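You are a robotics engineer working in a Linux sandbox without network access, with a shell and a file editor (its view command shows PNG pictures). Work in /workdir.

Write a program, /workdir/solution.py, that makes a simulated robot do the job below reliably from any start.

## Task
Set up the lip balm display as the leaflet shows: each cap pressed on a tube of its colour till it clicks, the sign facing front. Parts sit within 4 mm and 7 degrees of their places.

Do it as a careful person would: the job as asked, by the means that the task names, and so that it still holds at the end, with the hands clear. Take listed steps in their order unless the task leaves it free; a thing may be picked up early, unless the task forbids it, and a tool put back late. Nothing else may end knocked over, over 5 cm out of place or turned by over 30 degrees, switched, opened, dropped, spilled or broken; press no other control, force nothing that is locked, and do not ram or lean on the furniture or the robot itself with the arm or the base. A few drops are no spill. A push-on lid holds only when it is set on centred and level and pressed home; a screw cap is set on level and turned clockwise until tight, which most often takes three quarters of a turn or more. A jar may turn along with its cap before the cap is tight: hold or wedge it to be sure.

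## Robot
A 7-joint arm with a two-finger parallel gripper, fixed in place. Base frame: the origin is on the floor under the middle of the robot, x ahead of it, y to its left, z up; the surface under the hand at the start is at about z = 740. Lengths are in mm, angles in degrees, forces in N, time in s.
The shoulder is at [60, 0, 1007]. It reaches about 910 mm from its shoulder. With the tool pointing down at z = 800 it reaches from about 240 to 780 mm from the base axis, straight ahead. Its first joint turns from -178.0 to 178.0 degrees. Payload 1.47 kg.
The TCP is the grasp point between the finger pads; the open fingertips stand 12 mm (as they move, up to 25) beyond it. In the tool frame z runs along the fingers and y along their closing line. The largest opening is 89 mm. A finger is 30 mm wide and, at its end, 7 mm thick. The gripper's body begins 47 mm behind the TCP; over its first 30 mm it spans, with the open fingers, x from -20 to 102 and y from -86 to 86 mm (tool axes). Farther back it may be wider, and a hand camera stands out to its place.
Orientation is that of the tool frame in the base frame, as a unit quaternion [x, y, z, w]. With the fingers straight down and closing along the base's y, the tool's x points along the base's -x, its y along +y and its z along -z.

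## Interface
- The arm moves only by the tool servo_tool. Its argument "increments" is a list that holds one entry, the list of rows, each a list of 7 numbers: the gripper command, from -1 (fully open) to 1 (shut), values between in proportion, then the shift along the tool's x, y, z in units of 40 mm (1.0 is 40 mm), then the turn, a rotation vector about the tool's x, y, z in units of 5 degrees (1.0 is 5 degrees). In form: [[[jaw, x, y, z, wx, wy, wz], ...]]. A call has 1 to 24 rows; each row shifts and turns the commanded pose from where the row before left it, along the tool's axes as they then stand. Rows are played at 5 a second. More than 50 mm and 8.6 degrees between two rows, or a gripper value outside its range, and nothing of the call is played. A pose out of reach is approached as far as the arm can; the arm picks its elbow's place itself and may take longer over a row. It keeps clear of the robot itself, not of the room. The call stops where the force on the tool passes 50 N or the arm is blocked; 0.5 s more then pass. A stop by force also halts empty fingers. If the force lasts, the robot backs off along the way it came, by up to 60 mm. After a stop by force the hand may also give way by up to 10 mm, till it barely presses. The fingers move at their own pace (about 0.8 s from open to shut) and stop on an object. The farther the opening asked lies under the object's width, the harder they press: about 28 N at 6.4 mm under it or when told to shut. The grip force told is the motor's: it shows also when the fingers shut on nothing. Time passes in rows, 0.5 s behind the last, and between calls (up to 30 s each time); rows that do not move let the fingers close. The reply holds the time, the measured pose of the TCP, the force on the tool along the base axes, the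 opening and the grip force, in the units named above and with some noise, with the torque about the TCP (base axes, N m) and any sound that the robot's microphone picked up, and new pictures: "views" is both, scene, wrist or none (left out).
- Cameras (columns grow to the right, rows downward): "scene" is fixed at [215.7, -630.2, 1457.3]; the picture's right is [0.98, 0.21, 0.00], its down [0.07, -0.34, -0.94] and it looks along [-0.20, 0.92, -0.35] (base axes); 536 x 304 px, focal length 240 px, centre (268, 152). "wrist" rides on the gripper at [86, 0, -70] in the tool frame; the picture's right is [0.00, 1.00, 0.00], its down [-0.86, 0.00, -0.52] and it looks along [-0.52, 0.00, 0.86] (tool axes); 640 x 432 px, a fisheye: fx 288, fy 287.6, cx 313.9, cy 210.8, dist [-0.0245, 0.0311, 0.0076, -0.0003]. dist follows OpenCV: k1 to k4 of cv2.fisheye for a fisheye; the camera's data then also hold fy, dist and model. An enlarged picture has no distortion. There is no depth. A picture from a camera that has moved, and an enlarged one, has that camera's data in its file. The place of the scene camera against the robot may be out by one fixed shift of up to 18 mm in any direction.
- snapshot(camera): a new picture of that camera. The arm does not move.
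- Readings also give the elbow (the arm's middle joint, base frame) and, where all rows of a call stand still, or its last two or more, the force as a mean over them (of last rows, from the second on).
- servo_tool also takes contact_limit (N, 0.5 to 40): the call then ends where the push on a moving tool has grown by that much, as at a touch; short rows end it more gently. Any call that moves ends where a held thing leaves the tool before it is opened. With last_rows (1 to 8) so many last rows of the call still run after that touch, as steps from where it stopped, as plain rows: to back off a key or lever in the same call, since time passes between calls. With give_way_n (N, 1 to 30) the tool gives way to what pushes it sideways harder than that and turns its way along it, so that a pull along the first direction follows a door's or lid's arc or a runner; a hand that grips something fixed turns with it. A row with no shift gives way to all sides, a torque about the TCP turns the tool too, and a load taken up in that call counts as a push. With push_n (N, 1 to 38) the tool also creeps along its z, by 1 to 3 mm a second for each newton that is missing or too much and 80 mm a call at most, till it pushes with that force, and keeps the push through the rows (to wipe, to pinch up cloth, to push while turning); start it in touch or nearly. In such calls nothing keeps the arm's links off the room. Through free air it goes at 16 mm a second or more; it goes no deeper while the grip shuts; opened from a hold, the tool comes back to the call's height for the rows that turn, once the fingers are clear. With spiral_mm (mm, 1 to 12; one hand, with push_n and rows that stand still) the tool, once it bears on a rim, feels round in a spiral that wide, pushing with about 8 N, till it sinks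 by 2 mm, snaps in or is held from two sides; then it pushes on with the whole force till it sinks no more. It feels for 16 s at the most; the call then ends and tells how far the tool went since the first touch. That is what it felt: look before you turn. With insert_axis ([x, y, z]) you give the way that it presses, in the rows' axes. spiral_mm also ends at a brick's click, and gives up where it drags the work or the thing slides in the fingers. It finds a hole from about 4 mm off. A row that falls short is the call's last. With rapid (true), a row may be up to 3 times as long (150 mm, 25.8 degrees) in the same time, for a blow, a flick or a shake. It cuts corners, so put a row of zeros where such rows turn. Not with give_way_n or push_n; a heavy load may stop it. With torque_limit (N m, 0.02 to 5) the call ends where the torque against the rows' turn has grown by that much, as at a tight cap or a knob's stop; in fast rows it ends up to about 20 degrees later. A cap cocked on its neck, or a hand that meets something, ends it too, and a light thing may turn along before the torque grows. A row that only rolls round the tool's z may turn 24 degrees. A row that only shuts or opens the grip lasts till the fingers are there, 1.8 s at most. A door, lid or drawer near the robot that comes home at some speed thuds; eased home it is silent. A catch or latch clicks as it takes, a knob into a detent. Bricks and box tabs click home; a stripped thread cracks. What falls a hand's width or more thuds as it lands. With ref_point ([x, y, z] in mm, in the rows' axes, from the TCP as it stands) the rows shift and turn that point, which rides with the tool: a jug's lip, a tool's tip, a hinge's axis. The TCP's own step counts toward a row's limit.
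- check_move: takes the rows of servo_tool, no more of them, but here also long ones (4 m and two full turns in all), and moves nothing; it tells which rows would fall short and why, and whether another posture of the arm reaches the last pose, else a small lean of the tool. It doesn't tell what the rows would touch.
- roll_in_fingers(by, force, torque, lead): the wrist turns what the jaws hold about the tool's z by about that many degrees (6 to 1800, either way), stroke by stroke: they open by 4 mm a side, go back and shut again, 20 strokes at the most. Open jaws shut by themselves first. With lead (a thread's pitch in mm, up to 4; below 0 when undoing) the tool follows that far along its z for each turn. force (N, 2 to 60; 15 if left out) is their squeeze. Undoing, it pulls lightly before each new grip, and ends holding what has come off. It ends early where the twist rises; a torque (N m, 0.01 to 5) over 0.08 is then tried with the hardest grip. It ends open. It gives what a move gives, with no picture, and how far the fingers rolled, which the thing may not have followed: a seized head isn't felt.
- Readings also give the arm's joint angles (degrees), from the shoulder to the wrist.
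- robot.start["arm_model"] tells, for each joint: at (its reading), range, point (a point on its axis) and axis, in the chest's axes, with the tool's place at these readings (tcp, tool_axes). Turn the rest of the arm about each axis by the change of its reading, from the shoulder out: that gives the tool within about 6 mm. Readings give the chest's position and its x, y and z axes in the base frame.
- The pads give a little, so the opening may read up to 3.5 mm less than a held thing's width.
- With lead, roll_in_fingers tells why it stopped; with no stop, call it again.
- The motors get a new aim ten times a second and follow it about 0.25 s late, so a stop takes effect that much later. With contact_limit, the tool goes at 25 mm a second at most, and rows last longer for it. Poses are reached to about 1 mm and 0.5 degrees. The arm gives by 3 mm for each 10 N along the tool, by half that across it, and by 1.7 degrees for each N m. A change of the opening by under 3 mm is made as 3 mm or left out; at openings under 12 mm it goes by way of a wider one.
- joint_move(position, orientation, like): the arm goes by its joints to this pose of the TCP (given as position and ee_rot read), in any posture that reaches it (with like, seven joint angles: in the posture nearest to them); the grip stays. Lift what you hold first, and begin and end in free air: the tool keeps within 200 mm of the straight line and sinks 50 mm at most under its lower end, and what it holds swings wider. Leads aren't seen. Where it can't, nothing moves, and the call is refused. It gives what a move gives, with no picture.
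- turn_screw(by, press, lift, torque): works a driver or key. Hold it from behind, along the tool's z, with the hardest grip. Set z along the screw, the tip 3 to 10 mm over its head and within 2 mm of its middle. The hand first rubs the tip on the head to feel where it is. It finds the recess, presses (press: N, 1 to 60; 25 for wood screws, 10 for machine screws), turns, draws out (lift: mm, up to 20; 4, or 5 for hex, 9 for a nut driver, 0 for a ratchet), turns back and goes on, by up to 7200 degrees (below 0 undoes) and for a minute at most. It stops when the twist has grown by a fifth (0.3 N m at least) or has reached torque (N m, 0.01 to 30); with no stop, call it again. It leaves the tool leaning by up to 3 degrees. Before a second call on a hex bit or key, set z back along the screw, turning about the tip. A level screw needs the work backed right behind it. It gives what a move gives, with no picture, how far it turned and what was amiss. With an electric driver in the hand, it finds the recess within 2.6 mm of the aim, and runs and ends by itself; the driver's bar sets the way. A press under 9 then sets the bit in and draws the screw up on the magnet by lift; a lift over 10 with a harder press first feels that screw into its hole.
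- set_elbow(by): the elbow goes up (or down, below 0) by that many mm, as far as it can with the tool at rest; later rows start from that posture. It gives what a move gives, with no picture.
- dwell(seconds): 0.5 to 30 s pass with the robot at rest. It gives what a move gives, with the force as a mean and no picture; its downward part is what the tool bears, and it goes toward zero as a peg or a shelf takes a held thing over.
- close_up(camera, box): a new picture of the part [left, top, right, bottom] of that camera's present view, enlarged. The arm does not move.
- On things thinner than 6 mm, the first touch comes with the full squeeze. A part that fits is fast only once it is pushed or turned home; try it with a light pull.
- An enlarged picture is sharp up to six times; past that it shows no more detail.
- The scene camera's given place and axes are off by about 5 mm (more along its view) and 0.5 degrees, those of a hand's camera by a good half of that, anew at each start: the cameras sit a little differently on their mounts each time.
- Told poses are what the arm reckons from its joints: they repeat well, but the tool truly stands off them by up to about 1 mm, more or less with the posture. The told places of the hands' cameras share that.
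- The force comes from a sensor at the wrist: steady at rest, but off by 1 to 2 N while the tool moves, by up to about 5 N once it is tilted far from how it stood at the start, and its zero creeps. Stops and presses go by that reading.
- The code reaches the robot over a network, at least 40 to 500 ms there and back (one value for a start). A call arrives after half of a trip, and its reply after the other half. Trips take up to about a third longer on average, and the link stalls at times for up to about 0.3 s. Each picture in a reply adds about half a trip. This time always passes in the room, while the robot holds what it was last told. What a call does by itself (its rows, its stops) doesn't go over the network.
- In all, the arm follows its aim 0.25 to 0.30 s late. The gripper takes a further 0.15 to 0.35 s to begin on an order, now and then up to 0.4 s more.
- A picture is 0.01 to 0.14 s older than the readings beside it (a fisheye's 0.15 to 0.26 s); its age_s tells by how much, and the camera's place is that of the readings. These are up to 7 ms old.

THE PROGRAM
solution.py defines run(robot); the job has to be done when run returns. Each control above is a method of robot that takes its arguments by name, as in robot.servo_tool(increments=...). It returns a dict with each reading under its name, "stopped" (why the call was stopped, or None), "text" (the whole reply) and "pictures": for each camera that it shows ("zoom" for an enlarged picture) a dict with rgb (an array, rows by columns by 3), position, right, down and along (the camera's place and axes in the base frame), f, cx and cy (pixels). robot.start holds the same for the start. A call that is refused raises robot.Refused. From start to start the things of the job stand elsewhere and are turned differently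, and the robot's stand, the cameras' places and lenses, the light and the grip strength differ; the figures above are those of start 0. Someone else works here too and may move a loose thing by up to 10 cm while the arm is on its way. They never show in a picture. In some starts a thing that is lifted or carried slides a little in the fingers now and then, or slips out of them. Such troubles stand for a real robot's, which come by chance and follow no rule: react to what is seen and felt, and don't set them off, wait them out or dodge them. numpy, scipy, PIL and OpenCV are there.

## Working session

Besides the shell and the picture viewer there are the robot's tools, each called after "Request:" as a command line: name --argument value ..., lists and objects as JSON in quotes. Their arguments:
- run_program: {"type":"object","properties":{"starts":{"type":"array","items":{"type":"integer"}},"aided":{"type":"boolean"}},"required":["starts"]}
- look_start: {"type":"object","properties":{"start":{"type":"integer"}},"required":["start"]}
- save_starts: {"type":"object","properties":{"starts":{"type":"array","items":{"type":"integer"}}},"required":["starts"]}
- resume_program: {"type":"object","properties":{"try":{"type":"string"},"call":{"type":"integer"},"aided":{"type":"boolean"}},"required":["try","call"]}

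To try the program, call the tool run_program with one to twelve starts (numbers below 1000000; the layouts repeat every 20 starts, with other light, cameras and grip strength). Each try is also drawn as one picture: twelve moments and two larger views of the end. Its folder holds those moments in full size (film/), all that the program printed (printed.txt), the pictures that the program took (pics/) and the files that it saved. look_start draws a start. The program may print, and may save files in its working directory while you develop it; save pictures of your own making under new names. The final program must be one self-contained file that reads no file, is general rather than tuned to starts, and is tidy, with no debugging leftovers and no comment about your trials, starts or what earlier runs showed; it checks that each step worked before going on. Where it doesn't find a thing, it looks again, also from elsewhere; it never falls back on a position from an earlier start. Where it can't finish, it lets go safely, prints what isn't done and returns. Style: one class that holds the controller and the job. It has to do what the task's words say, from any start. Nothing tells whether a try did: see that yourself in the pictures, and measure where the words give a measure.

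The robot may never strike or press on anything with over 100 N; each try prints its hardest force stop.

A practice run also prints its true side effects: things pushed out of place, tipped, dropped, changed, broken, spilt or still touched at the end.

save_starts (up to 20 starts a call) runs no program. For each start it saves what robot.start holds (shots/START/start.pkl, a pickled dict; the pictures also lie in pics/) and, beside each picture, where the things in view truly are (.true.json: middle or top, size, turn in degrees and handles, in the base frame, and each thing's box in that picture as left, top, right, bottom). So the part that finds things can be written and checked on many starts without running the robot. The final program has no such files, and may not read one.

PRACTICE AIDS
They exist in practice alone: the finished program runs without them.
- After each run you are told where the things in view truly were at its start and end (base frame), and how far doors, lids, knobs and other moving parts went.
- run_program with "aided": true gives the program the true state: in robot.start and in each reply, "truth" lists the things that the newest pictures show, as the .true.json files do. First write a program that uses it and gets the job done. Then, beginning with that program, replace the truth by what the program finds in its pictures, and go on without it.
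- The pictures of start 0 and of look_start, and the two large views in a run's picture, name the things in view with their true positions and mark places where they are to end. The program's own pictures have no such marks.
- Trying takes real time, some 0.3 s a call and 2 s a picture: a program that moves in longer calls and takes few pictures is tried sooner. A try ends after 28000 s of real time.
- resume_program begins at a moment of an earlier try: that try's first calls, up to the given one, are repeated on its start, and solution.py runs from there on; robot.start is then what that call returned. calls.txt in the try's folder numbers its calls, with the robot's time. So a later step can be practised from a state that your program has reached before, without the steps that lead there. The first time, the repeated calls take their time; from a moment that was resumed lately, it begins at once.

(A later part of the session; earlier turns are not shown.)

```bash
cd /workdir; cat build.sh; wc -l src/*.py dev/*.py; cat src/10_head.py src/20_shapes.py
```

```text
#!/bin/bash
cd /workdir
cat src/*.py > solution.py
if [ "$1" != final ]; then cat dev/hooks.py >> solution.py; fi
python -c "import solution" && rm -rf __pycache__ && wc -l solution.py
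  122 src/10_head.py
  146 src/20_shapes.py
  256 src/30_vision.py
   85 src/40_plan.py
  536 src/50_job.py
   47 dev/ba.py
   59 dev/base_explore.py
   20 dev/col.py
   39 dev/dims.py
   32 dev/dims2.py
    5 dev/ed.py
   18 dev/geo.py
   65 dev/hooks.py
   27 dev/lib.py
   24 dev/mont.py
   11 dev/show.py
   16 dev/t1.py
   16 dev/t2.py
   23 dev/t3.py
   17 dev/t4.py
    9 dev/tr.py
   10 dev/v.py
   30 dev/vis.py
 1613 total
"""Sets up the lip balm display in the order of its leaflet.

Parts are found by fitting their outlines to close-ups of the wrist camera, whose mount is first
calibrated on the stand. Each part is measured again in the fingers, in the same picture as the
place that it goes to, and is then set in by touch.

Poses are 4 x 4 matrices, lengths mm, angles degrees. A part's frame lies in the middle of its foot
with z along its height. Stand and sign face their -y; a post's slot opens to its +x.
"""
from types import SimpleNamespace

import cv2
import numpy as np
from scipy.optimize import least_squares
from scipy.spatial.transform import Rotation

# The kit
TABLE = 740.0
COLUMNS = {"mint": -45.0, "rose": 0.0, "honey": 45.0}   # the stand's x, as the leaflet shows
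ROWS = {"back": (1.8, 52.0), "front": (-45.3, 30.0)}    # the stand's y, and the step's height
STEP_Y = -23.0
TUBE_HOLE, TUBE_DEPTH = 8.7, 20.0
POST_X, POST_Y, POST_HOLE, POST_DEPTH = 68.1, 49.9, 7.35, 30.0
SHOULDER_OF_TUBE = 49.0
SLOT_DEPTH = 62.0
SIZE = {"stand": (176.0, 140.0, 52.0), "tube": (15.3, 15.3, 62.5), "cap": (16.1, 16.1, 18.0),
        "post": (14.0, 14.0, 125.0), "sign": (132.0, 3.0, 70.0)}
RESTS = {"tube": (5, 16), "cap": (8, 0), "post": (4, 16), "sign": (6, 13)}   # in its holder: (height, hidden)
HOLDERS = {"tube": (28, 28, 20), "cap": (24, 24, 9), "post": (30, 30, 18), "sign": (78, 16, 18)}   # round a part
SINKS = {"tube": TUBE_DEPTH, "cap": SIZE["tube"][2] - SHOULDER_OF_TUBE, "post": POST_DEPTH, "sign": SLOT_DEPTH}
TURNS = {"tube": 15, "cap": 15, "post": 90, "sign": 180}   # steps of yaw at which it can be gripped
GRIPS = {"tube": (45, 15), "cap": (11, 19.5), "post": (108, 13), "sign": (59, 13)}   # (its z, the tool's z)
LYING_GRIPS = {"tube": (34, 25), "cap": (17.5, 1), "post": (100, 90)}   # its z at the fingertips
WIDTHS = {"tube": 15.2, "cap": 17.1, "post": 14.1, "sign": 2.8}   # as the jaws read them

# The robot
SHOULDER = np.array([60.0, 0.0, 1007.0])
ARM_LENGTH = 642.0   # shoulder to wrist, not quite stretched
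WRIST_BEHIND, WRIST_ASIDE = 246.8, 76.0   # from the TCP
WRIST_ROLL = 140.0
FINGERTIP, FINGER_HALF = 25.0, 15.5   # beyond the TCP at small openings; half a finger's width
FULL_OPENING, OPEN = 89.0, 25.0
GIVE = 0.3   # mm per N
UP = np.array([0.0, 0.0, 1.0])


# ---------------------------------------------------------------- poses

def wrap(angle):
    return (angle + 180.0) % 360.0 - 180.0


def heading(vector):
    return np.degrees(np.arctan2(vector[1], vector[0]))


def along(angle):
    return np.array([np.cos(np.radians(angle)), np.sin(np.radians(angle)), 0.0])


def unit(vector):
    return vector / np.maximum(np.linalg.norm(vector, axis=-1, keepdims=True), 1e-9)


def pose(shift=(0, 0, 0), turn=(0, 0, 0)):
    """A pose from a shift and a rotation vector."""
    matrix = np.eye(4)
    matrix[:3, :3] = Rotation.from_rotvec(np.radians(turn)).as_matrix()
    matrix[:3, 3] = shift
    return matrix


def upright(point, yaw=0.0):
    return pose(point, (0, 0, yaw))


def hand_pose(point, yaw, pitch=0.0):
    """Fingers down, the camera's side toward yaw; pitch raises that side."""
    return upright(point, yaw) @ pose(turn=(180, 0, 0)) @ pose(turn=(0, pitch, 0))


def hand_yaw(hand):
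    return heading(hand[:3, 1]) + 90.0


def inverse(matrix):
    return np.linalg.inv(matrix)


def apply(matrix, points):
    return np.asarray(points, float) @ matrix[:3, :3].T + matrix[:3, 3]


def shifted(matrix, shift):
    return pose(shift) @ matrix


def raised(matrix, height):
    return shifted(matrix, height * UP)


def turn_of(matrix):
    return np.degrees(Rotation.from_matrix(matrix[:3, :3]).as_rotvec())


def lean_of(matrix):
    return np.degrees(np.arccos(np.clip(matrix[2, 2], -1, 1)))


def gap(a, b):
    """The level distance between two poses."""
    return np.linalg.norm(a[:2, 3] - b[:2, 3])


def grid(*axes):
    return np.stack(np.meshgrid(*axes, indexing="ij"), -1).reshape(-1, len(axes))


def span(half, step):
    count = int(np.ceil(half / step))
    return np.arange(-count, count + 1) * step


# ---------------------------------------------------------------- shapes of the parts

def ring(centre, radius, count):
    """Points, tangents and outward normals of a level circle."""
    out = np.array([along(a) for a in np.arange(count) * 360.0 / count])
    return np.asarray(centre) + radius * out, np.cross(UP, out), out


def segment(a, b, count):
    a, b = np.asarray(a, float), np.asarray(b, float)
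    return a + np.outer((np.arange(count) + 0.5) / count, b - a), np.tile(unit(b - a), (count, 1))


def polyline(corners, spacing):
    return [segment(a, b, max(3, int(np.linalg.norm(np.subtract(a, b)) / spacing)))
            for a, b in zip(corners, corners[1:])]


def round_edges(rings, sides, eye):
    """Visible edges of a turned part; rings are (radius, z, faces), faces being 'side',
    'top' (all round, seen from above), 'foot' (from below) or 'far' (the half turned away)."""
    edges = []
    for radius, z, faces in rings:
        points, tangents, out = ring((0, 0, z), radius, 36)
        near = ((eye - points) * out).sum(1) > 0
        seen = (("side" in faces) & near | ("far" in faces and eye[2] > z) & ~near
                | ("top" in faces and eye[2] > z) | ("foot" in faces and eye[2] < z))
        edges.append((points[seen], tangents[seen]))
    distance = np.hypot(*eye[:2])
    for radius, low, high, count in sides:
        if distance > radius and distance > 0.1 * abs(eye[2]):
            for side in (-1, 1):
                foot = radius * along(heading(eye) + side * np.degrees(np.arccos(radius / distance)))
                edges.append(segment(foot + low * UP, foot + high * UP, count))
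    return edges


def box_edges(low, high, eye, counts):
    """Visible edges of a box, with counts points on those along x, y and z."""
    limits, edges = np.array([low, high], float), []
    for axis in range(3):
        others = [(axis + 1) % 3, (axis + 2) % 3]
        for sides in ((0, 0), (0, 1), (1, 0), (1, 1)):
            ends = limits.copy()
            ends[:, others] = limits[sides, others]
            if ((eye - ends[0])[others] * (2 * np.array(sides) - 1) > 0).any():
                edges.append(segment(ends[0], ends[1], counts[axis]))
    return edges


def stand_edges(eye):
    edges = [ring((x, y, z), TUBE_HOLE, 20)[:2] for x in COLUMNS.values() for y, z in ROWS.values()]
    (wide, deep, top), low = np.array(SIZE["stand"]) / (2, 2, 1), ROWS["front"][1]
    square = POST_HOLE * np.array([(-1, -1, 0), (1, -1, 0), (1, 1, 0), (-1, 1, 0), (-1, -1, 0)])
    for side in (-1, 1):
        edges += polyline(square + (side * POST_X, POST_Y, top), 2.4)
        if side * eye[0] < wide:
            edges += polyline([(side * wide, STEP_Y, top), (side * wide, deep, top)], 5)
            edges += polyline([(side * wide, -deep, low), (side * wide, -45, low)], 5)
    if eye[1] < deep:
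        edges += polyline([(-wide, deep, top), (wide, deep, top)], 5)
    if eye[1] > -deep:
        edges += polyline([(-wide, -deep, low), (wide, -deep, low)], 5)
    return edges


def post_edges(eye):
    half, top, lip, back = 6.82, SIZE["post"][2] - 0.2, 2.2, 1.0
    edges = [(points, tangents) for points, tangents in box_edges((-half, -half, 0), (half, half, top), eye, (10, 10, 14))
             if points[0, 2] < top]
    if eye[2] > top:
        corners = [(back, lip), (half, lip), (half, half), (-half, half)]
        corners += [(x, -y) for x, y in corners[::-1]] + corners[:1]
        edges += polyline([(x, y, top) for x, y in corners], 1.3)
    if eye[0] > half:
        edges += [segment((half, y, top - SLOT_DEPTH), (half, y, top), 8) for y in (-lip, lip)]
    return edges


def outline(kind, eye):
    """Points and tangents of the edges that show from eye, all in the part's frame."""
    wide, deep, top = np.array(SIZE[kind]) / (2, 2, 1)
    if kind == "tube":
        edges = round_edges([(7.4, 0.3, "side foot"), (wide, 8.5, "side"), (6.75, SHOULDER_OF_TUBE, "side"),
                             (6.0, top, "top")], [(wide, 9, 47, 14), (6.75, 52, 61, 5)], eye)
    elif kind == "cap":
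        edges = round_edges([(wide, 0, "side foot"), (wide - 0.1, top - 0.7, "far" if eye[2] > top else "side")],
                            [(wide, 1, top - 2, 8)], eye)
    elif kind == "post":
        edges = post_edges(eye)
    elif kind == "sign":
        edges = box_edges((-wide, -deep, 0), (wide, deep, top), eye, (24, 6, 14))
    else:
        edges = stand_edges(eye)
    return np.vstack([e[0] for e in edges]), np.vstack([e[1] for e in edges])


def skin(kind, colour, eye):
    """The colour of the part's faces that show from eye, and points on them, in its frame."""
    wide, deep, top = np.array(SIZE[kind]) / (2, 2, 1)
    if kind == "stand":
        columns = [-82, -58, -22, 22, 58, 82]
        return "brown", np.vstack([grid(columns, [-12, 25, 63], [top]), grid(columns, [-58], [ROWS["front"][1]])])
    if kind == "sign" and abs(eye[1]) > 30:
        return "mint" if eye[1] < 0 else "wood", grid(span(55, 22), [0], [20, 40, 62])
    if kind == "sign":
        return "wood", grid(span(55, 11), [0], [top])
    flank = np.array([0.85 * wide * along(heading(eye) + a) for a in (-50, -15, 15, 50)])
    if kind == "post":
        return "wood", np.vstack([flank + z * UP for z in (30, 50, 70, 90, 110)])
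    faces = [ring((0, 0, top), 0.55 * wide, 8)[0]] if eye[2] > top else []
    if np.hypot(*eye[:2]) > 0.35 * abs(eye[2] - top) or not faces:
        faces += [flank + z * UP for z in ((24, 34, 44) if kind == "tube" else (4, 9, 14))]
    return colour, np.vstack(faces)


def finger_boxes(opening):
    """The boxes (low, high) of the fingers and their links in the tool frame."""
    half = opening / 2
    reach = FINGERTIP - 13.0 * (opening / FULL_OPENING) ** 3
    boxes = []
    for x, inner, outer, near, far in ((15.5, 0.0, 7.5, -45, 0), (11, 7, 14, -50, -18), (18, -1, 28, -72, -40)):
        boxes += [((-x, half + inner, reach + near), (x, half + outer, reach + far)),
                  ((-x, -half - outer, reach + near), (x, -half - inner, reach + far))]
    return boxes + [((-40, -56, -150), (40, 56, -47))]



def box_of(part, place=None):
    """The part's box: (pose, low, high)."""
    wide, deep, top = np.array(SIZE[part.kind]) / (2, 2, 1)
    return part.pose if place is None else place, np.array([-wide, -deep, 0]), np.array([wide, deep, top])


def corners_of(box):
    return apply(box[0], grid(*zip(box[1], box[2])))


def distance(points, box):
    local = apply(inverse(box[0]), points)
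    return np.linalg.norm(local - np.clip(local, box[1], box[2]), axis=-1)


def middle_of(part, place=None):
    return apply(part.pose if place is None else place, (0, 0, SIZE[part.kind][2] / 2))
```

```bash
cd /workdir; cat src/30_vision.py src/40_plan.py
```

```text
# ---------------------------------------------------------------- pictures

def table_colour(rgb):
    """The colour of the bare table, which serves as white."""
    pixels = rgb[::3, ::3].reshape(-1, 3) + 1.0
    tint = np.log(pixels[:, ::2] / pixels[:, 1:2])
    white, limit = np.array([0.05, -0.08]), 0.2
    for _ in range(4):
        grey = (np.linalg.norm(tint - white, axis=1) < limit) & (pixels[:, 1] > np.median(pixels[:, 1]))
        if grey.sum() < 50:
            return np.full(3, pixels[:, 1].mean())
        white, limit = np.median(tint[grey], 0), 0.08
    return np.median(pixels[grey], 0)


def make_view(picture, mount, white, hand, opening, parts=()):
    """A picture with its camera's pose put right by mount, and the boxes of what may block its view."""
    left, _, right = np.linalg.svd(np.array([picture["right"], picture["down"], picture["along"]]).T)
    told = pose(picture["position"])
    told[:3, :3] = left @ right
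    return SimpleNamespace(
        told=told, camera=told @ mount, hand=hand, cache={}, parts=[box_of(part) for part in parts],
        fingers=[(hand, low, high) for low, high in finger_boxes(opening)],
        focal=np.array([picture["f"], picture.get("fy", picture["f"])]),
        centre=np.array([picture["cx"], picture["cy"]]), fisheye=picture.get("dist"),
        rgb=picture["rgb"], image=(picture["rgb"] / white).astype(np.float32))


def project(view, points, camera=None):
    camera = view.camera if camera is None else camera
    local = (np.asarray(points, float) - camera[:3, 3]) @ camera[:3, :3]
    if view.fisheye is None:
        return local[..., :2] / np.maximum(local[..., 2:], 1.0) * view.focal + view.centre
    angle = np.arctan2(np.linalg.norm(local[..., :2], axis=-1, keepdims=True), local[..., 2:])
    bent = angle * (1 + sum(k * np.minimum(angle, 1.4) ** (2 * i + 2) for i, k in enumerate(view.fisheye)))
    return unit(local[..., :2]) * bent * view.focal + view.centre


def pixels_per_mm(view, point):
    return view.focal[0] / np.linalg.norm(np.asarray(point) - view.camera[:3, 3])


def sample(image, pixels, outside=0.0):
    """The image at an array of pixels (..., 2)."""
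    flat = pixels.reshape(-1, 2).astype(np.float32)
    rows = np.resize(flat, (len(flat) // 1024 + 1, 1024, 2))
    values = cv2.remap(image, rows, None, cv2.INTER_LINEAR, borderValue=(outside,) * 4)
    return values.reshape(-1, *image.shape[2:])[:len(flat)].reshape(*pixels.shape[:-1], *image.shape[2:])


def inside(view, points):
    pixels = project(view, points)
    return ((pixels > 4) & (pixels < np.array(view.image.shape[1::-1]) - 5)).all(1)


def hidden(view, points, middle):
    """Which points lie outside the picture, or behind the hand or a part other than that at middle."""
    blocked = ~inside(view, points)
    for place, low, high in view.fingers + [box for box in view.parts if distance(middle, box) > 4]:
        eye = apply(inverse(place), view.camera[:3, 3])
        rays = (apply(inverse(place), points) - eye)[:, None]
        crossings = (np.array([low, high]) - eye) / np.where(abs(rays) < 1e-9, 1e-9, rays)
        enters, leaves = crossings.min(1).max(1), crossings.max(1).min(1)
        blocked |= (enters < leaves) & (enters < 0.97) & (leaves > 0)
    return blocked


def colour_map(view, colour):
    """1 where the picture has that colour."""
    if "hsv" not in view.cache:
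        view.cache["hsv"] = cv2.split(cv2.cvtColor(cv2.GaussianBlur(view.image, (0, 0), 0.8), cv2.COLOR_RGB2HSV))
    if colour not in view.cache:
        hue, strength, value = view.cache["hsv"]

        def tint(low, high, least, most=1.0):
            return (hue > low) & (hue < high) & (strength > least) & (strength <= most) & (value > 0.1)
        masks = {"mint": lambda: tint(112, 172, 0.13), "rose": lambda: tint(305, 356, 0.12),
                 "honey": lambda: tint(37, 62, 0.53) | tint(42, 62, 0.3),
                 "wood": lambda: tint(29, 50, 0.24, 0.6), "brown": lambda: tint(12, 31, 0.33),
                 "blue": lambda: tint(190, 240, 0.2), "table": lambda: (strength < 0.14) & (value > 0.3)}
        view.cache[colour] = masks[colour]().astype(np.float32)
    return view.cache[colour]


def edge_map(view, blur):
    """How strongly an edge runs through each pixel, as (cos, sin) of twice its normal's angle."""
    blur = max(0.7, round(blur * 2) / 2)
    if blur not in view.cache:
        smooth = cv2.GaussianBlur(view.image, (0, 0), 0.6 * blur)
        scale = 0.3 * blur / (smooth.mean(2, keepdims=True) + 0.2)
        gx, gy = cv2.Sobel(smooth, -1, 1, 0) * scale, cv2.Sobel(smooth, -1, 0, 1) * scale
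        tensor = cv2.GaussianBlur(np.dstack([(gx * gx - gy * gy).sum(2), (2 * gx * gy).sum(2),
                                             (gx * gx + gy * gy).sum(2)]), (0, 0), 0.6 * blur)
        size = np.sqrt(tensor[..., 2:])
        view.cache[blur] = np.ascontiguousarray(tensor[..., :2] / (size + 1e-4) / (size + 0.15))
    return view.cache[blur]


def seen_edges(view, part, place):
    """The part's outline at that place: its points in its own frame and in the base frame, and
    their normals in the picture."""
    local, tangents = outline(part.kind, apply(inverse(place), view.camera[:3, 3]))
    keep = local[:, 2] >= part.sunk
    local, tangents = local[keep], tangents[keep]
    points = apply(place, local)
    run = unit(project(view, apply(place, local + 0.2 * tangents)) - project(view, points))
    return local, points, run[:, ::-1] * (1, -1)


def colour_share(view, part, place, shifts):
    """How much of the part's skin shows its colour, for each shift of the place."""
    colour, points = skin(part.kind, part.colour, apply(inverse(place), view.camera[:3, 3]))
    points = apply(place, points)
    visible = ~hidden(view, points, middle_of(part, place))
    if abs(shifts).max() < 12 and visible.sum() > 2:
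        points = points[visible]
    return sample(colour_map(view, colour), project(view, points + shifts[:, None])).mean(1)


def scan(view, part, places, shifts, step, count):
    """The count best (score, pose) among all shifts of the places, well apart from one another."""
    found = []
    for place in places:
        middle = shifts.mean(0)
        place, moves = shifted(place, middle), shifts - middle
        colours = colour_share(view, part, place, moves)
        likely = np.argsort(-colours)[:2500]
        likely = likely[colours[likely] > 0.3]
        if not len(likely):
            continue
        _, points, normals = seen_edges(view, part, place)
        thin = slice(None, None, max(1, len(points) // 100))
        doubled = np.stack([normals[:, 0] ** 2 - normals[:, 1] ** 2, 2 * normals.prod(1)], 1)[thin]
        edges = edge_map(view, 0.6 * step * pixels_per_mm(view, points.mean(0)))
        fits = (sample(edges, project(view, points[thin] + moves[likely, None])) * doubled).sum(2).mean(1)
        scores = fits + 0.3 * colours[likely]
        for _ in range(count):
            best = scores.argmax()
            if scores[best] > 0:
                found.append((scores[best], shifted(place, moves[likely[best]])))
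            scores[np.linalg.norm(moves[likely] - moves[likely[best]], axis=1) < 3 * step] = 0
    return sorted(found, key=lambda item: -item[0])[:count]


def match_edges(view, part, place, reach):
    """For the outline's visible points: the nearest clear edge within reach (mm) in the picture."""
    local, points, normals = seen_edges(view, part, place)
    visible = ~hidden(view, points, middle_of(part, place))
    local, points, normals = local[visible], points[visible], normals[visible]
    scale = pixels_per_mm(view, apply(place, local.mean(0)) if len(local) else place[:3, 3])
    reach = max(reach * scale, 1.5)
    steps = span(reach + 2, 0.5)
    pixels = project(view, points)
    across = normals[:, None, None] * steps[:, None, None]
    beside = (normals[:, ::-1] * (1, -1))[:, None, None] * span(1.5, 0.75)[:, None]
    profile = sample(view.image, pixels[:, None, None] + across + beside, np.nan).mean(2)
    rise = np.linalg.norm(profile[:, 4:] - profile[:, :-4], axis=2)
    rise = np.nan_to_num(rise / (profile.mean(2).mean(1, keepdims=True) + 0.2))
    before, here, after = rise[:, :-2], rise[:, 1:-1], rise[:, 2:]
    offsets = steps[3:-3] + 0.25 * (before - after) / np.minimum(before - 2 * here + after, -1e-9)
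    peaks = (here >= before) & (here > after) & (here > 0.045)
    merit = np.where(peaks, np.minimum(here, 0.5) ** 0.7 * np.exp(-np.where(peaks, offsets / reach, 0) ** 2), 0)
    best = (np.arange(len(local)), merit.argmax(1))
    found = peaks[best]
    offset = np.where(found, offsets[best], np.inf)
    return SimpleNamespace(local=local[found], normals=normals[found], weight=np.minimum(here[best][found] / 0.2, 1),
                           pixels=pixels[found] + normals[found] * offset[found, None], scale=scale,
                           share=(abs(offset) < max(0.9, 0.3 * scale)).sum() / max(len(local), 28))


def edge_errors(view, matches, place, camera=None):
    """How far (mm) the outline lies from the edges that were matched."""
    apart = project(view, apply(place, matches.local), camera) - matches.pixels
    return (apart * matches.normals).sum(1) / matches.scale


def refine(view, part, place, play, frame=None, reaches=(2.0, 1.2, 0.7, 0.5)):
    """Fits the pose to the picture's edges. play tells how far it may shift along and turn about
    the axes of frame (by default, level axes at its own origin). Returns pose and quality."""
    frame = pose(place[:3, 3]) if frame is None else frame
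    within, play, change = inverse(frame) @ place, np.asarray(play, float), np.zeros(6)

    def placed(by):
        return frame @ pose(*np.split(by * play, 2)) @ within
    for reach in reaches:
        matches = match_edges(view, part, placed(change), reach)
        if len(matches.local) < 8:
            return place, 0.0
        for _ in range(3):
            errors = edge_errors(view, matches, placed(change))
            slopes = np.stack([(edge_errors(view, matches, placed(change + 1e-3 * axis)) - errors) / 1e-3
                               for axis in np.eye(6)], 1)
            weights = matches.weight / (1 + (errors / max(0.3 * reach, 0.4 / matches.scale)) ** 2) / 0.3 ** 2
            change -= np.linalg.solve(slopes.T * weights @ slopes + np.eye(6), slopes.T * weights @ errors + change)
    place = placed(change)
    matches = match_edges(view, part, place, reaches[-1])
    colour = colour_share(view, part, place, np.zeros((1, 3)))[0]
    return place, matches.share * min(1.0, 0.4 + colour)


def locate(view, part, places, shifts, step, play, frame=None, count=3):
    """The best (pose, quality) of the part among all shifts of the places."""
    fits = [refine(view, part, place, play, frame, (1.2 * step, 0.7 * step, 0.7, 0.5))
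            for _, place in scan(view, part, places, shifts, step, count)]
    return max(fits, key=lambda fit: fit[1], default=(places[0], 0.0))


def calibrate(views, stand):
    """The camera's true pose in its told frame, and the stand's pose, from views on all sides."""
    matches = []
    for view in views:
        place, quality = locate(view, stand, [stand.pose @ upright((0, 0, 0), a) for a in span(3, 1.5)],
                                grid(span(16, 2), span(16, 2), [0]), 2, (5, 5, 5, 0.5, 0.5, 3), count=2)
        if quality > 0.5:
            matches.append((view, match_edges(view, stand, place, 0.5), place))
    if len(matches) < 3 or max(gap(m[2], matches[0][2]) for m in matches) > 16:
        return None

    def unpack(x):
        return pose(x[:3], x[3:6]), stand.pose @ upright((x[6], x[7], 0), x[8])

    def errors(x):
        mount, place = unpack(x)
        return np.concatenate([edge_errors(view, found, place, view.told @ mount) for view, found, _ in matches]
                              + [x[:6] * (0.2, 0.2, 0.2, 2, 2, 2)])
    result = least_squares(errors, np.zeros(9), loss="soft_l1", f_scale=0.5)
    return unpack(result.x) if np.median(abs(result.fun)) < 0.5 else None



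def on_level(view, pixel, level):
    """The point at that height which shows at a pixel of the fisheye's picture."""
    offset = (np.asarray(pixel) - view.centre) / view.focal
    angle = bent = np.linalg.norm(offset)
    for _ in range(5):
        angle = bent / (1 + sum(k * angle ** (2 * i + 2) for i, k in enumerate(view.fisheye)))
    ray = view.camera[:3, :3] @ np.append(unit(offset) * np.sin(angle), np.cos(angle))
    return view.camera[:3, 3] + ray * (level - view.camera[2, 3]) / min(ray[2], -0.05)


def blobs(view, colour, least, most):
    """The patches of that colour within the arm's reach and of a size (mm) between least and most,
    as points a little over the table."""
    _, _, stats, middles = cv2.connectedComponentsWithStats(colour_map(view, colour).astype(np.uint8))
    spots = [(on_level(view, middle, TABLE + 30), np.sqrt(stat[4])) for stat, middle in zip(stats[1:], middles[1:])
             if stat[4] > 8]
    return [spot for spot, size in spots
            if least < size / pixels_per_mm(view, spot) < most and 150 < np.linalg.norm((spot - SHOULDER)[:2]) < 840]


def on_bare_table(view, part):
    """Whether the table shows round the part's foot rather than a holder."""
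    points = ring((*middle_of(part)[:2], TABLE + 8), 17, 24)[0]
    table, wood, blue = [sample(colour_map(view, colour), project(view, points)).sum() for colour in ("table", "wood", "blue")]
    return table > 3 * (wood + blue)


# ---------------------------------------------------------------- reach, clearance and grips

def azimuth(place):
    return heading(place[:3, 3] - SHOULDER)


def wrist_roll(hand):
    return wrap(azimuth(hand) - hand_yaw(hand))


def overreach(hand):
    """By how much the arm is too short for this pose."""
    x, y, z = (hand[:3, 3] - SHOULDER) @ hand[:3, :3]
    return np.hypot(z - WRIST_BEHIND, np.hypot(x, y) - WRIST_ASIDE) - ARM_LENGTH


def within_reach(hand):
    for _ in range(5):
        hand = shifted(hand, -max(overreach(hand), 0) * along(azimuth(hand)))
    return hand


def hand_points(opening):
    """Points all through the tapering fingers, the gripper's body and the camera's bracket."""
    fingers = [(x, side * (opening / 2 + share * np.interp(up, (0, 18, 34, 40), (7.5, 14, 17, 28))), FINGERTIP - up)
               for x, side, share, up in grid(span(FINGER_HALF, FINGER_HALF / 2), (-1, 1), (0, 0.5, 1), range(0, 73, 4))]
    body = [grid(np.linspace(back, 104, 12), np.linspace(-66, 66, 12), depths)
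            for back, depths in ((-22, (-47, -62)), (-48, (-77, -100, -130, -160)))]
    return np.vstack([fingers, *body])


HAND = hand_points(OPEN)


def strain(hand, boxes):
    """How awkward a pose of the hand is among these obstacles; infinite if it can't be taken."""
    if overreach(hand) > 0 or abs(wrist_roll(hand)) > WRIST_ROLL:
        return np.inf
    points = apply(hand, HAND)
    clear = min([distance(points, box).min() for box in boxes if distance(hand[:3, 3], box) < 210], default=99)
    if clear < 1 or points[:, 2].min() < TABLE + 1:
        return np.inf
    return ((wrist_roll(hand) / 130) ** 2 + (max(14 - clear, 0) / 4) ** 2 + (180 - lean_of(hand)) / 20
            + max(overreach(hand) + 12, 0) / 8)


def lying(part):
    return lean_of(part.pose) > 45


def grips(part):
    """The ways to take the part: (the hand's pose, the part's pose in the hand)."""
    if lying(part):
        support = apply(part.pose, (0, 0, 0))[2] - SIZE[part.kind][0] / 2
        for turn, pitch, at in zip((0, 180), (-10, 62), LYING_GRIPS[part.kind]):
            tips = apply(part.pose, (0, 0, at))
            tips[2] = support + 2.2 + FINGER_HALF * abs(np.sin(np.radians(pitch)))
            hand = hand_pose(tips, heading(part.pose[:3, 2]) + turn, pitch) @ pose((0, 0, -FINGERTIP))
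            yield hand, inverse(hand) @ part.pose
        return
    height, depth = GRIPS[part.kind]
    is_sign = part.kind == "sign"
    for yaw, pitch, aside, lean in grid(np.arange(0, 360, TURNS[part.kind]), (0, 12, 24),
                                        (0, -20, 20) if is_sign else (0,), (0, 3.5, -3.5) if is_sign else (0,)):
        back = FINGER_HALF * np.tan(np.radians(pitch)) * (part.kind == "cap")
        grip = hand_pose((aside, 0, height), yaw, pitch) @ pose((0, 0, -depth - back))
        yield upright(part.pose[:3, 3], heading(part.pose[:3, 0])) @ pose(turn=(lean, 0, 0)) @ grip, inverse(grip)


def all_turns(kind, place):
    """The poses that count as this place."""
    return [place @ upright((0, 0, 0), a) for a in (range(0, 360, 15) if kind in ("tube", "cap") else [0])]


def standing_places(kind, hold, spot):
    """The poses in which a part, held so, can be left to stand at this spot of the table. A cap
    that was taken lying stays a little tilted, to keep the hand off the table, and rights itself."""
    pitch = np.degrees(np.arctan2(hold[0, 2], -hold[2, 2]))
    if kind == "cap" and abs(pitch) > 25:
        pitch -= 16 * np.sign(pitch)
    places = [hand_pose((0, 0, 0), yaw, pitch) @ hold for yaw in azimuth(pose(spot)) + span(60, 15)]
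    rim = ring((0, 0, 0), WIDTHS[kind] / 2, 12)[0]
    return [shifted(place, spot - (*place[:2, 3], apply(place, rim)[:, 2].min())) for place in places]
```

```bash
cd /workdir; cat -n src/50_job.py | sed -n 1,290p
```

```text
     1	
     2	
     3	# ---------------------------------------------------------------- the controller and the job
     4	
     5	def new_part(kind, colour=None, place=None, sunk=0):
     6	    return SimpleNamespace(kind=kind, colour=colour, pose=place, sunk=sunk)
     7	
     8	
     9	def leaflet_steps():
    10	    """The steps in their order; a step's seat is its part's place in the stand's frame."""
    11	    steps = []
    12	    for row, (y, level) in ROWS.items():
    13	        for kind, z in (("tube", level - TUBE_DEPTH), ("cap", level - TUBE_DEPTH + SHOULDER_OF_TUBE)):
    14	            steps += [(f"{colour} {kind} of the {row} row", kind, colour, upright((x, y, z)))
    15	                      for colour, x in COLUMNS.items()]
    16	    foot = SIZE["stand"][2] - POST_DEPTH
    17	    steps += [("left post", "post", None, upright((-POST_X, POST_Y, foot))),
    18	              ("right post", "post", None, upright((POST_X, POST_Y, foot), 180)),
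    19	              ("sign", "sign", None, upright((0, POST_Y, foot + SIZE["post"][2] - SLOT_DEPTH)))]
    20	    return [SimpleNamespace(name=name, kind=kind, colour=colour, seat=seat, done=False)
    21	            for name, kind, colour, seat in steps]
    22	
    23	
    24	class DisplayJob:
    25	    """A step that goes wrong raises RuntimeError, and is tried again after a new look round."""
    26	
    27	    def __init__(self, robot):
    28	        self.robot = robot
    29	        self.steps = leaflet_steps()
    30	        self.stand = new_part("stand")
    31	        self.loose, self.holders = [], []
    32	        self.held = self.hold = None   # the part in the fingers, and its pose in the tool frame
    33	        self.heard = ""
    34	        self.read(robot.start)
    35	        self.aim, self.jaws = self.hand, self.opening
    36	        self.mount, self.white = np.eye(4), None
    37	        self.lens = self.overview()
    38	
    39	    # ------------------------------------------------------------ the arm
    40	
    41	    def read(self, reply):
    42	        self.hand = pose(reply["position"])
    43	        self.hand[:3, :3] = Rotation.from_quat(reply["ee_rot"]).as_matrix()
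    44	        self.opening, self.roll = reply["gripper_width"], reply["joint angles"][6]
    45	        self.force = np.array(reply["wrist_force"])
    46	        self.heard += str(reply.get("heard") or "")
    47	
    48	    def play(self, aims, **options):
    49	        """Takes the tool through these poses; tells why it was stopped on the way, if it was."""
    50	        for first in range(0, len(aims), 24):
    51	            rows, start = [], self.aim
    52	            for aim in aims[first:first + 24]:
    53	                change, self.aim = inverse(self.aim) @ aim, aim
    54	                rows.append([1 - 2 * min(self.jaws / FULL_OPENING, 1), *change[:3, 3] / 40, *turn_of(change) / 5])
    55	            reply = self.robot.servo_tool(increments=[np.array(rows).tolist()], **options)
    56	            self.read(reply)
    57	            lag = inverse(self.aim) @ self.hand
    58	            if "on the row's line" in (reply["stopped"] or ""):
    59	                way = unit((self.aim - start)[:3, 3])
    60	                self.aim = shifted(self.aim, way * (way @ (self.hand - self.aim)[:3, 3]))
    61	            elif reply["stopped"] or "push_n" in options:
    62	                self.aim = self.hand
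    63	            elif "contact_limit" in options:
    64	                pass
    65	            elif np.linalg.norm(lag[:3, 3]) > 2:
    66	                self.aim = self.hand
    67	            else:
    68	                self.aim = self.aim @ pose(0.3 * lag[:3, 3], 0.3 * turn_of(lag))
    69	            if reply["stopped"]:
    70	                return reply["stopped"]
    71	        return ""
    72	
    73	    def path(self, goal, step):
    74	        """Poses from the present aim to goal, turning the way round that the wrist allows."""
    75	        ends = (self.aim, goal)
    76	        rolls = (self.roll + wrap(wrist_roll(self.aim) - self.roll), wrist_roll(goal))
    77	        yaws = [azimuth(end) - roll for end, roll in zip(ends, rolls)]
    78	        start, stop = [np.r_[end[:3, 3], yaw, turn_of(inverse(hand_pose((0, 0, 0), yaw)) @ end)]
    79	                       for end, yaw in zip(ends, yaws)]
    80	        way = stop - start
    81	        count = int(max(np.linalg.norm(way[:3]) / step, (abs(way[3]) + np.linalg.norm(way[4:])) / 7.5)) + 1
    82	        return [within_reach(hand_pose(at[:3], at[3]) @ pose(turn=at[4:]))
    83	                for at in np.linspace(start, stop, count + 1)[1:]]
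    84	
    85	    def move(self, goal, step=35.0):
    86	        """Through free air."""
    87	        aims = self.path(goal, step)
    88	        stop = self.play(aims + aims[-1:])
    89	        if "left the tool" in stop and not self.held:
    90	            self.move(goal, step)
    91	        elif stop or np.linalg.norm((self.hand - aims[-1])[:3, 3]) > 10:
    92	            raise RuntimeError(f"a move fell short ({stop or 'out of reach'})")
    93	
    94	    def feel_to(self, goal, step=2.0, limit=5.0):
    95	        """Slowly, up to a touch; tells if there was one."""
    96	        return self.play(self.path(goal, step), contact_limit=limit)
    97	
    98	    def set_jaws(self, opening):
    99	        self.jaws = opening
   100	        self.play([self.aim] * 3)
   101	
   102	    def overhead(self, hand):
   103	        """That pose, raised till the hand and its load pass over everything."""
   104	        points = apply(hand, HAND)
   105	        if self.held:
   106	            points = np.vstack([points, corners_of(box_of(self.held, hand @ self.hold))])
   107	        tops = [corners_of(box)[:, 2].max() for box in self.obstacles()] + [TABLE + SIZE["post"][2] + 5]
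   108	        return raised(hand, max(max(tops) + 15 - points[:, 2].min(), 0))
   109	
   110	    def travel(self, goal):
   111	        """Up, across and down."""
   112	        above, start = self.overhead(goal), self.overhead(self.aim)
   113	        if start[2, 3] > self.aim[2, 3] + 1:
   114	            self.move(start, 25)
   115	        self.move(above)
   116	        if above[2, 3] > goal[2, 3] + 1:
   117	            self.move(goal, 20)
   118	
   119	    def obstacles(self, but=None):
   120	        """The boxes of all that stands on the table, but for the parts at that pose."""
   121	        parts = self.loose + [self.seated(step) for step in self.steps if step.done]
   122	        boxes = self.holders + [box_of(part) for part in parts if but is None or gap(part.pose, but) > 8]
   123	        if self.stand.pose is not None:
   124	            place, low, high = box_of(self.stand)
   125	            boxes += [(place, low, (high[0], high[1], ROWS["front"][1])), (place, (low[0], STEP_Y, 0), high)]
   126	        return boxes
   127	
   128	    # ------------------------------------------------------------ the camera
   129	
   130	    def overview(self):
   131	        picture = self.robot.snapshot(camera="wrist")["pictures"]["wrist"]
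   132	        white = table_colour(picture["rgb"]) if self.white is None else self.white
   133	        return make_view(picture, self.mount, white, self.hand, self.opening)
   134	
   135	    def close_up(self, points, margin):
   136	        """An enlarged picture of these points, with a margin (mm) round them."""
   137	        points = np.atleast_2d(points)
   138	        camera = self.hand @ inverse(self.lens.hand) @ self.lens.told @ self.mount
   139	        pixels = project(self.lens, points, camera)
   140	        pads = self.lens.focal[0] * np.arctan(margin / np.linalg.norm(points - camera[:3, 3], axis=1))[:, None]
   141	        low, high = (pixels - pads).min(0), (pixels + pads).max(0)
   142	        size = np.array(self.lens.image.shape[1::-1])
   143	        half = min(max((high - low).max() / 2, 45), 200)
   144	        middle = np.clip((low + high) / 2, half, size - half)
   145	        box = np.r_[middle - half, middle + half].astype(int).tolist()
   146	        picture = self.robot.close_up(camera="wrist", box=box)["pictures"]["zoom"]
   147	        parts = self.loose + [self.seated(step) for step in self.steps if step.done]
   148	        if self.held:
   149	            parts.append(new_part(self.held.kind, place=self.hand @ self.hold))
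   150	        return make_view(picture, self.mount, self.white, self.hand, self.opening, parts)
   151	
   152	    def viewpoint(self, point, yaw, distance, pitch):
   153	        """The hand's pose that has the point in the middle of the picture."""
   154	        hand = hand_pose((0, 0, 0), yaw, pitch)
   155	        eye = hand @ inverse(self.lens.hand) @ self.lens.told
   156	        return shifted(hand, point - apply(eye, (0, 0, distance)))
   157	
   158	    def stations(self, middle):
   159	        """Goes to one viewpoint after another round that azimuth, with an overview from each."""
   160	        for turn, radius, pitch in ((0, 330, 30), (22, 300, 14), (-22, 330, 30), (-15, 300, 14), (20, 380, 40),
   161	                                    (50, 330, 28), (-50, 330, 28)):
   162	            self.travel(hand_pose(SHOULDER + radius * along(middle + turn) + 73 * UP, middle + turn, pitch))
   163	            yield self.overview()
   164	
   165	    # ------------------------------------------------------------ finding things
   166	
   167	    def unwind(self):
   168	        """Turns the camera outward, with the elbow up."""
   169	        self.jaws = OPEN
   170	        self.move(raised(self.aim, max(1090 - self.aim[2, 3], 0)))
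   171	        self.move(hand_pose(SHOULDER + 380 * along(azimuth(self.aim)) + 73 * UP, azimuth(self.aim)))
   172	        self.read(self.robot.set_elbow(by=200))
   173	        self.aim = self.hand
   174	
   175	    def find_stand(self):
   176	        for view in self.stations(azimuth(self.hand if self.stand.pose is None else self.stand.pose)):
   177	            if self.white is None:
   178	                self.white = table_colour(view.rgb)
   179	            for spot in blobs(view, "brown", 60, 220):
   180	                places = [upright((*spot[:2], TABLE), yaw) for yaw in range(0, 360, 6)]
   181	                place, quality = locate(view, self.stand, places, grid(span(48, 4), span(48, 4), [0]), 4,
   182	                                        (10, 10, 0.01, 0.01, 0.01, 5))
   183	                if quality > 0.7:
   184	                    self.stand.pose = upright((*place[:2, 3], TABLE), heading(place[:3, 0]))
   185	                    return
   186	        raise RuntimeError("the stand is not in sight")
   187	
   188	    def calibrate_camera(self):
   189	        middle, views = self.stand.pose[:3, 3] + 20 * UP, []
   190	        for roll, distance, pitch in ((-120, 270, 0), (-40, 230, 0), (40, 250, 25), (120, 230, 0)):
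   191	            self.travel(self.viewpoint(middle, azimuth(self.stand.pose) - roll, distance, pitch))
   192	            views.append(self.close_up(middle, 115))
   193	        result = calibrate(views, self.stand)
   194	        if result is None:
   195	            raise RuntimeError("the views of the stand don't agree")
   196	        self.mount, self.stand.pose = result
   197	
   198	    def seated(self, step):
   199	        return new_part(step.kind, step.colour, self.stand.pose @ step.seat, SINKS[step.kind] * (step.kind != "cap"))
   200	
   201	    def missing(self, kind, colour):
   202	        """Whether fewer such parts are known than are still needed."""
   203	        def count(things):
   204	            return sum((thing.kind, thing.colour) == (kind, colour) for thing in things)
   205	        return count(self.loose) < count(step for step in self.steps if not step.done)
   206	
   207	    def recognise(self, view, kind, colour, spot, radius, step, yaws=None, fallen=False):
   208	        """The best (part, quality) of that kind at rest within radius of the spot."""
   209	        shifts = grid(span(radius, step), span(radius, step), [0]) + (*spot[:2], 0)
   210	        for other in self.loose:
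   211	            shifts = shifts[distance(shifts + apply(other.pose, (0, 0, 9))[2] * UP, box_of(other)) > 5]
   212	        wide, _, top = SIZE[kind]
   213	        tilts = [pose(turn=(lean, 0, 0)) for lean in ((-4, 4) if kind == "sign" else (0,))]
   214	        if fallen:
   215	            tilts = [pose((-top / 2, 0, wide / 2), (0, 90, 0))]
   216	        if yaws is None and kind == "sign":
   217	            yaws = heading(spot - view.camera[:3, 3]) - 90 + span(76, 4)
   218	        elif yaws is None:
   219	            yaws = range(0, 360, 12) if fallen or kind == "post" else [0]
   220	        part, quality = new_part(kind, colour), 0.0
   221	        for level, part.sunk in ((RESTS[kind][0], RESTS[kind][1] * (not fallen)), (0, 0)) if len(shifts) else ():
   222	            places = [upright((0, 0, TABLE + level), yaw) @ tilt for yaw in yaws for tilt in tilts]
   223	            lean = 1.5 if part.sunk else 0.01
   224	            part.pose, quality = locate(view, part, places, shifts, step, (4, 4, 0.01, lean, lean, 6))
   225	            if quality < 0.3 or kind == "sign" or not on_bare_table(view, part):
   226	                break
   227	        return part, quality
   228	
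   229	    def take_stock(self):
   230	        """Finds the loose parts, from one viewpoint after another till none is missing."""
   231	        self.loose = []
   232	        wanted = [(kind, colour, colour, 5, 45, 24) for kind in ("tube", "cap") for colour in COLUMNS]
   233	        wanted += [("sign", None, "mint", 22, 110, 60), ("post", None, "wood", 18, 150, 80)]
   234	        for overview in self.stations(azimuth(self.stand.pose)):
   235	            views = []
   236	            for fallen in (False, True):
   237	                for kind, colour, shade, least, most, radius in wanted:
   238	                    spots = blobs(overview, shade, least, most)
   239	                    signs = [part.pose for part in self.loose if part.kind == "sign"] + [self.stand.pose]
   240	                    for spot in sorted(spots, key=lambda spot: gap(pose(spot), signs[0])):
   241	                        while self.missing(kind, colour) and not (fallen and kind == "sign"):
   242	                            if kind in ("tube", "cap") and any(distance(spot, box) < 8 for box in self.obstacles()
   243	                                                               if box[2][2] > 25):
   244	                                break
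   245	                            rim = ring(spot, radius + 15, 8)[0]
   246	                            view = next((view for view in views if inside(view, rim).all()), None)
   247	                            if view is None:
   248	                                view = self.close_up(spot, 115)
   249	                                views.append(view)
   250	                            part, quality = self.recognise(view, kind, colour, spot, radius, 2.5, fallen=fallen)
   251	                            if quality < 0.7:
   252	                                break
   253	                            self.loose.append(part)
   254	            if not any(self.missing(kind, colour) for kind, colour, *_ in wanted):
   255	                break
   256	        self.holders += [(upright((*part.pose[:2, 3], TABLE), heading(part.pose[:3, 0])),
   257	                          np.multiply(HOLDERS[part.kind], (-1, -1, 0)), HOLDERS[part.kind])
   258	                         for part in self.loose if part.pose[2, 3] > TABLE + 2 and not lying(part)]
   259	
   260	    def sight(self, part, radius):
   261	        """Looks at a loose part again and puts its pose right."""
   262	        view = self.close_up(corners_of(box_of(part)), radius + 8)
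   263	        middle = apply(part.pose, (0, 0, SIZE[part.kind][2] / 2 * lying(part)))
   264	        if lying(part):
   265	            yaws = heading(part.pose[:3, 2]) + span(12, 6)
   266	        else:
   267	            yaws = heading(part.pose[:3, 0]) + {"post": grid(range(0, 360, 90), span(6, 6)).sum(1),
   268	                                                "sign": span(4, 2)}.get(part.kind, np.zeros(1))
   269	        self.loose = [other for other in self.loose if other is not part]
   270	        found, quality = self.recognise(view, part.kind, part.colour, middle, radius, 1.5, yaws, lying(part))
   271	        if quality < 0.6:
   272	            raise RuntimeError(f"the {part.kind} is not where it was")
   273	        part.pose, part.sunk = found.pose, found.sunk
   274	        self.loose.append(part)
   275	
   276	    # ------------------------------------------------------------ handling
   277	
   278	    def easiest(self, places, hold):
   279	        """(strain, place) of the place where a part, held so, is easiest to set."""
   280	        return min(((strain(place @ inverse(hold), self.obstacles(place)), place) for place in places),
   281	                   key=lambda choice: choice[0])
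   282	
   283	    def choose_grip(self, part, places):
   284	        """The easiest (hand's pose, hold) that takes the part and sets it at one of places(hold)."""
   285	        boxes, best = self.obstacles(part.pose), (np.inf, None)
   286	        options = [(strain(hand, boxes) + (hold[0, 3] / 100) ** 2, hand, hold) for hand, hold in grips(part)]
   287	        for cost, hand, hold in sorted(options, key=lambda option: option[0]):
   288	            if cost >= best[0] or best[1] and TURNS[part.kind] < 90 and not lying(part):
   289	                break
   290	            best = min(best, (cost + self.easiest(places(hold), hold)[0], (hand, hold)), key=lambda option: option[0])
```

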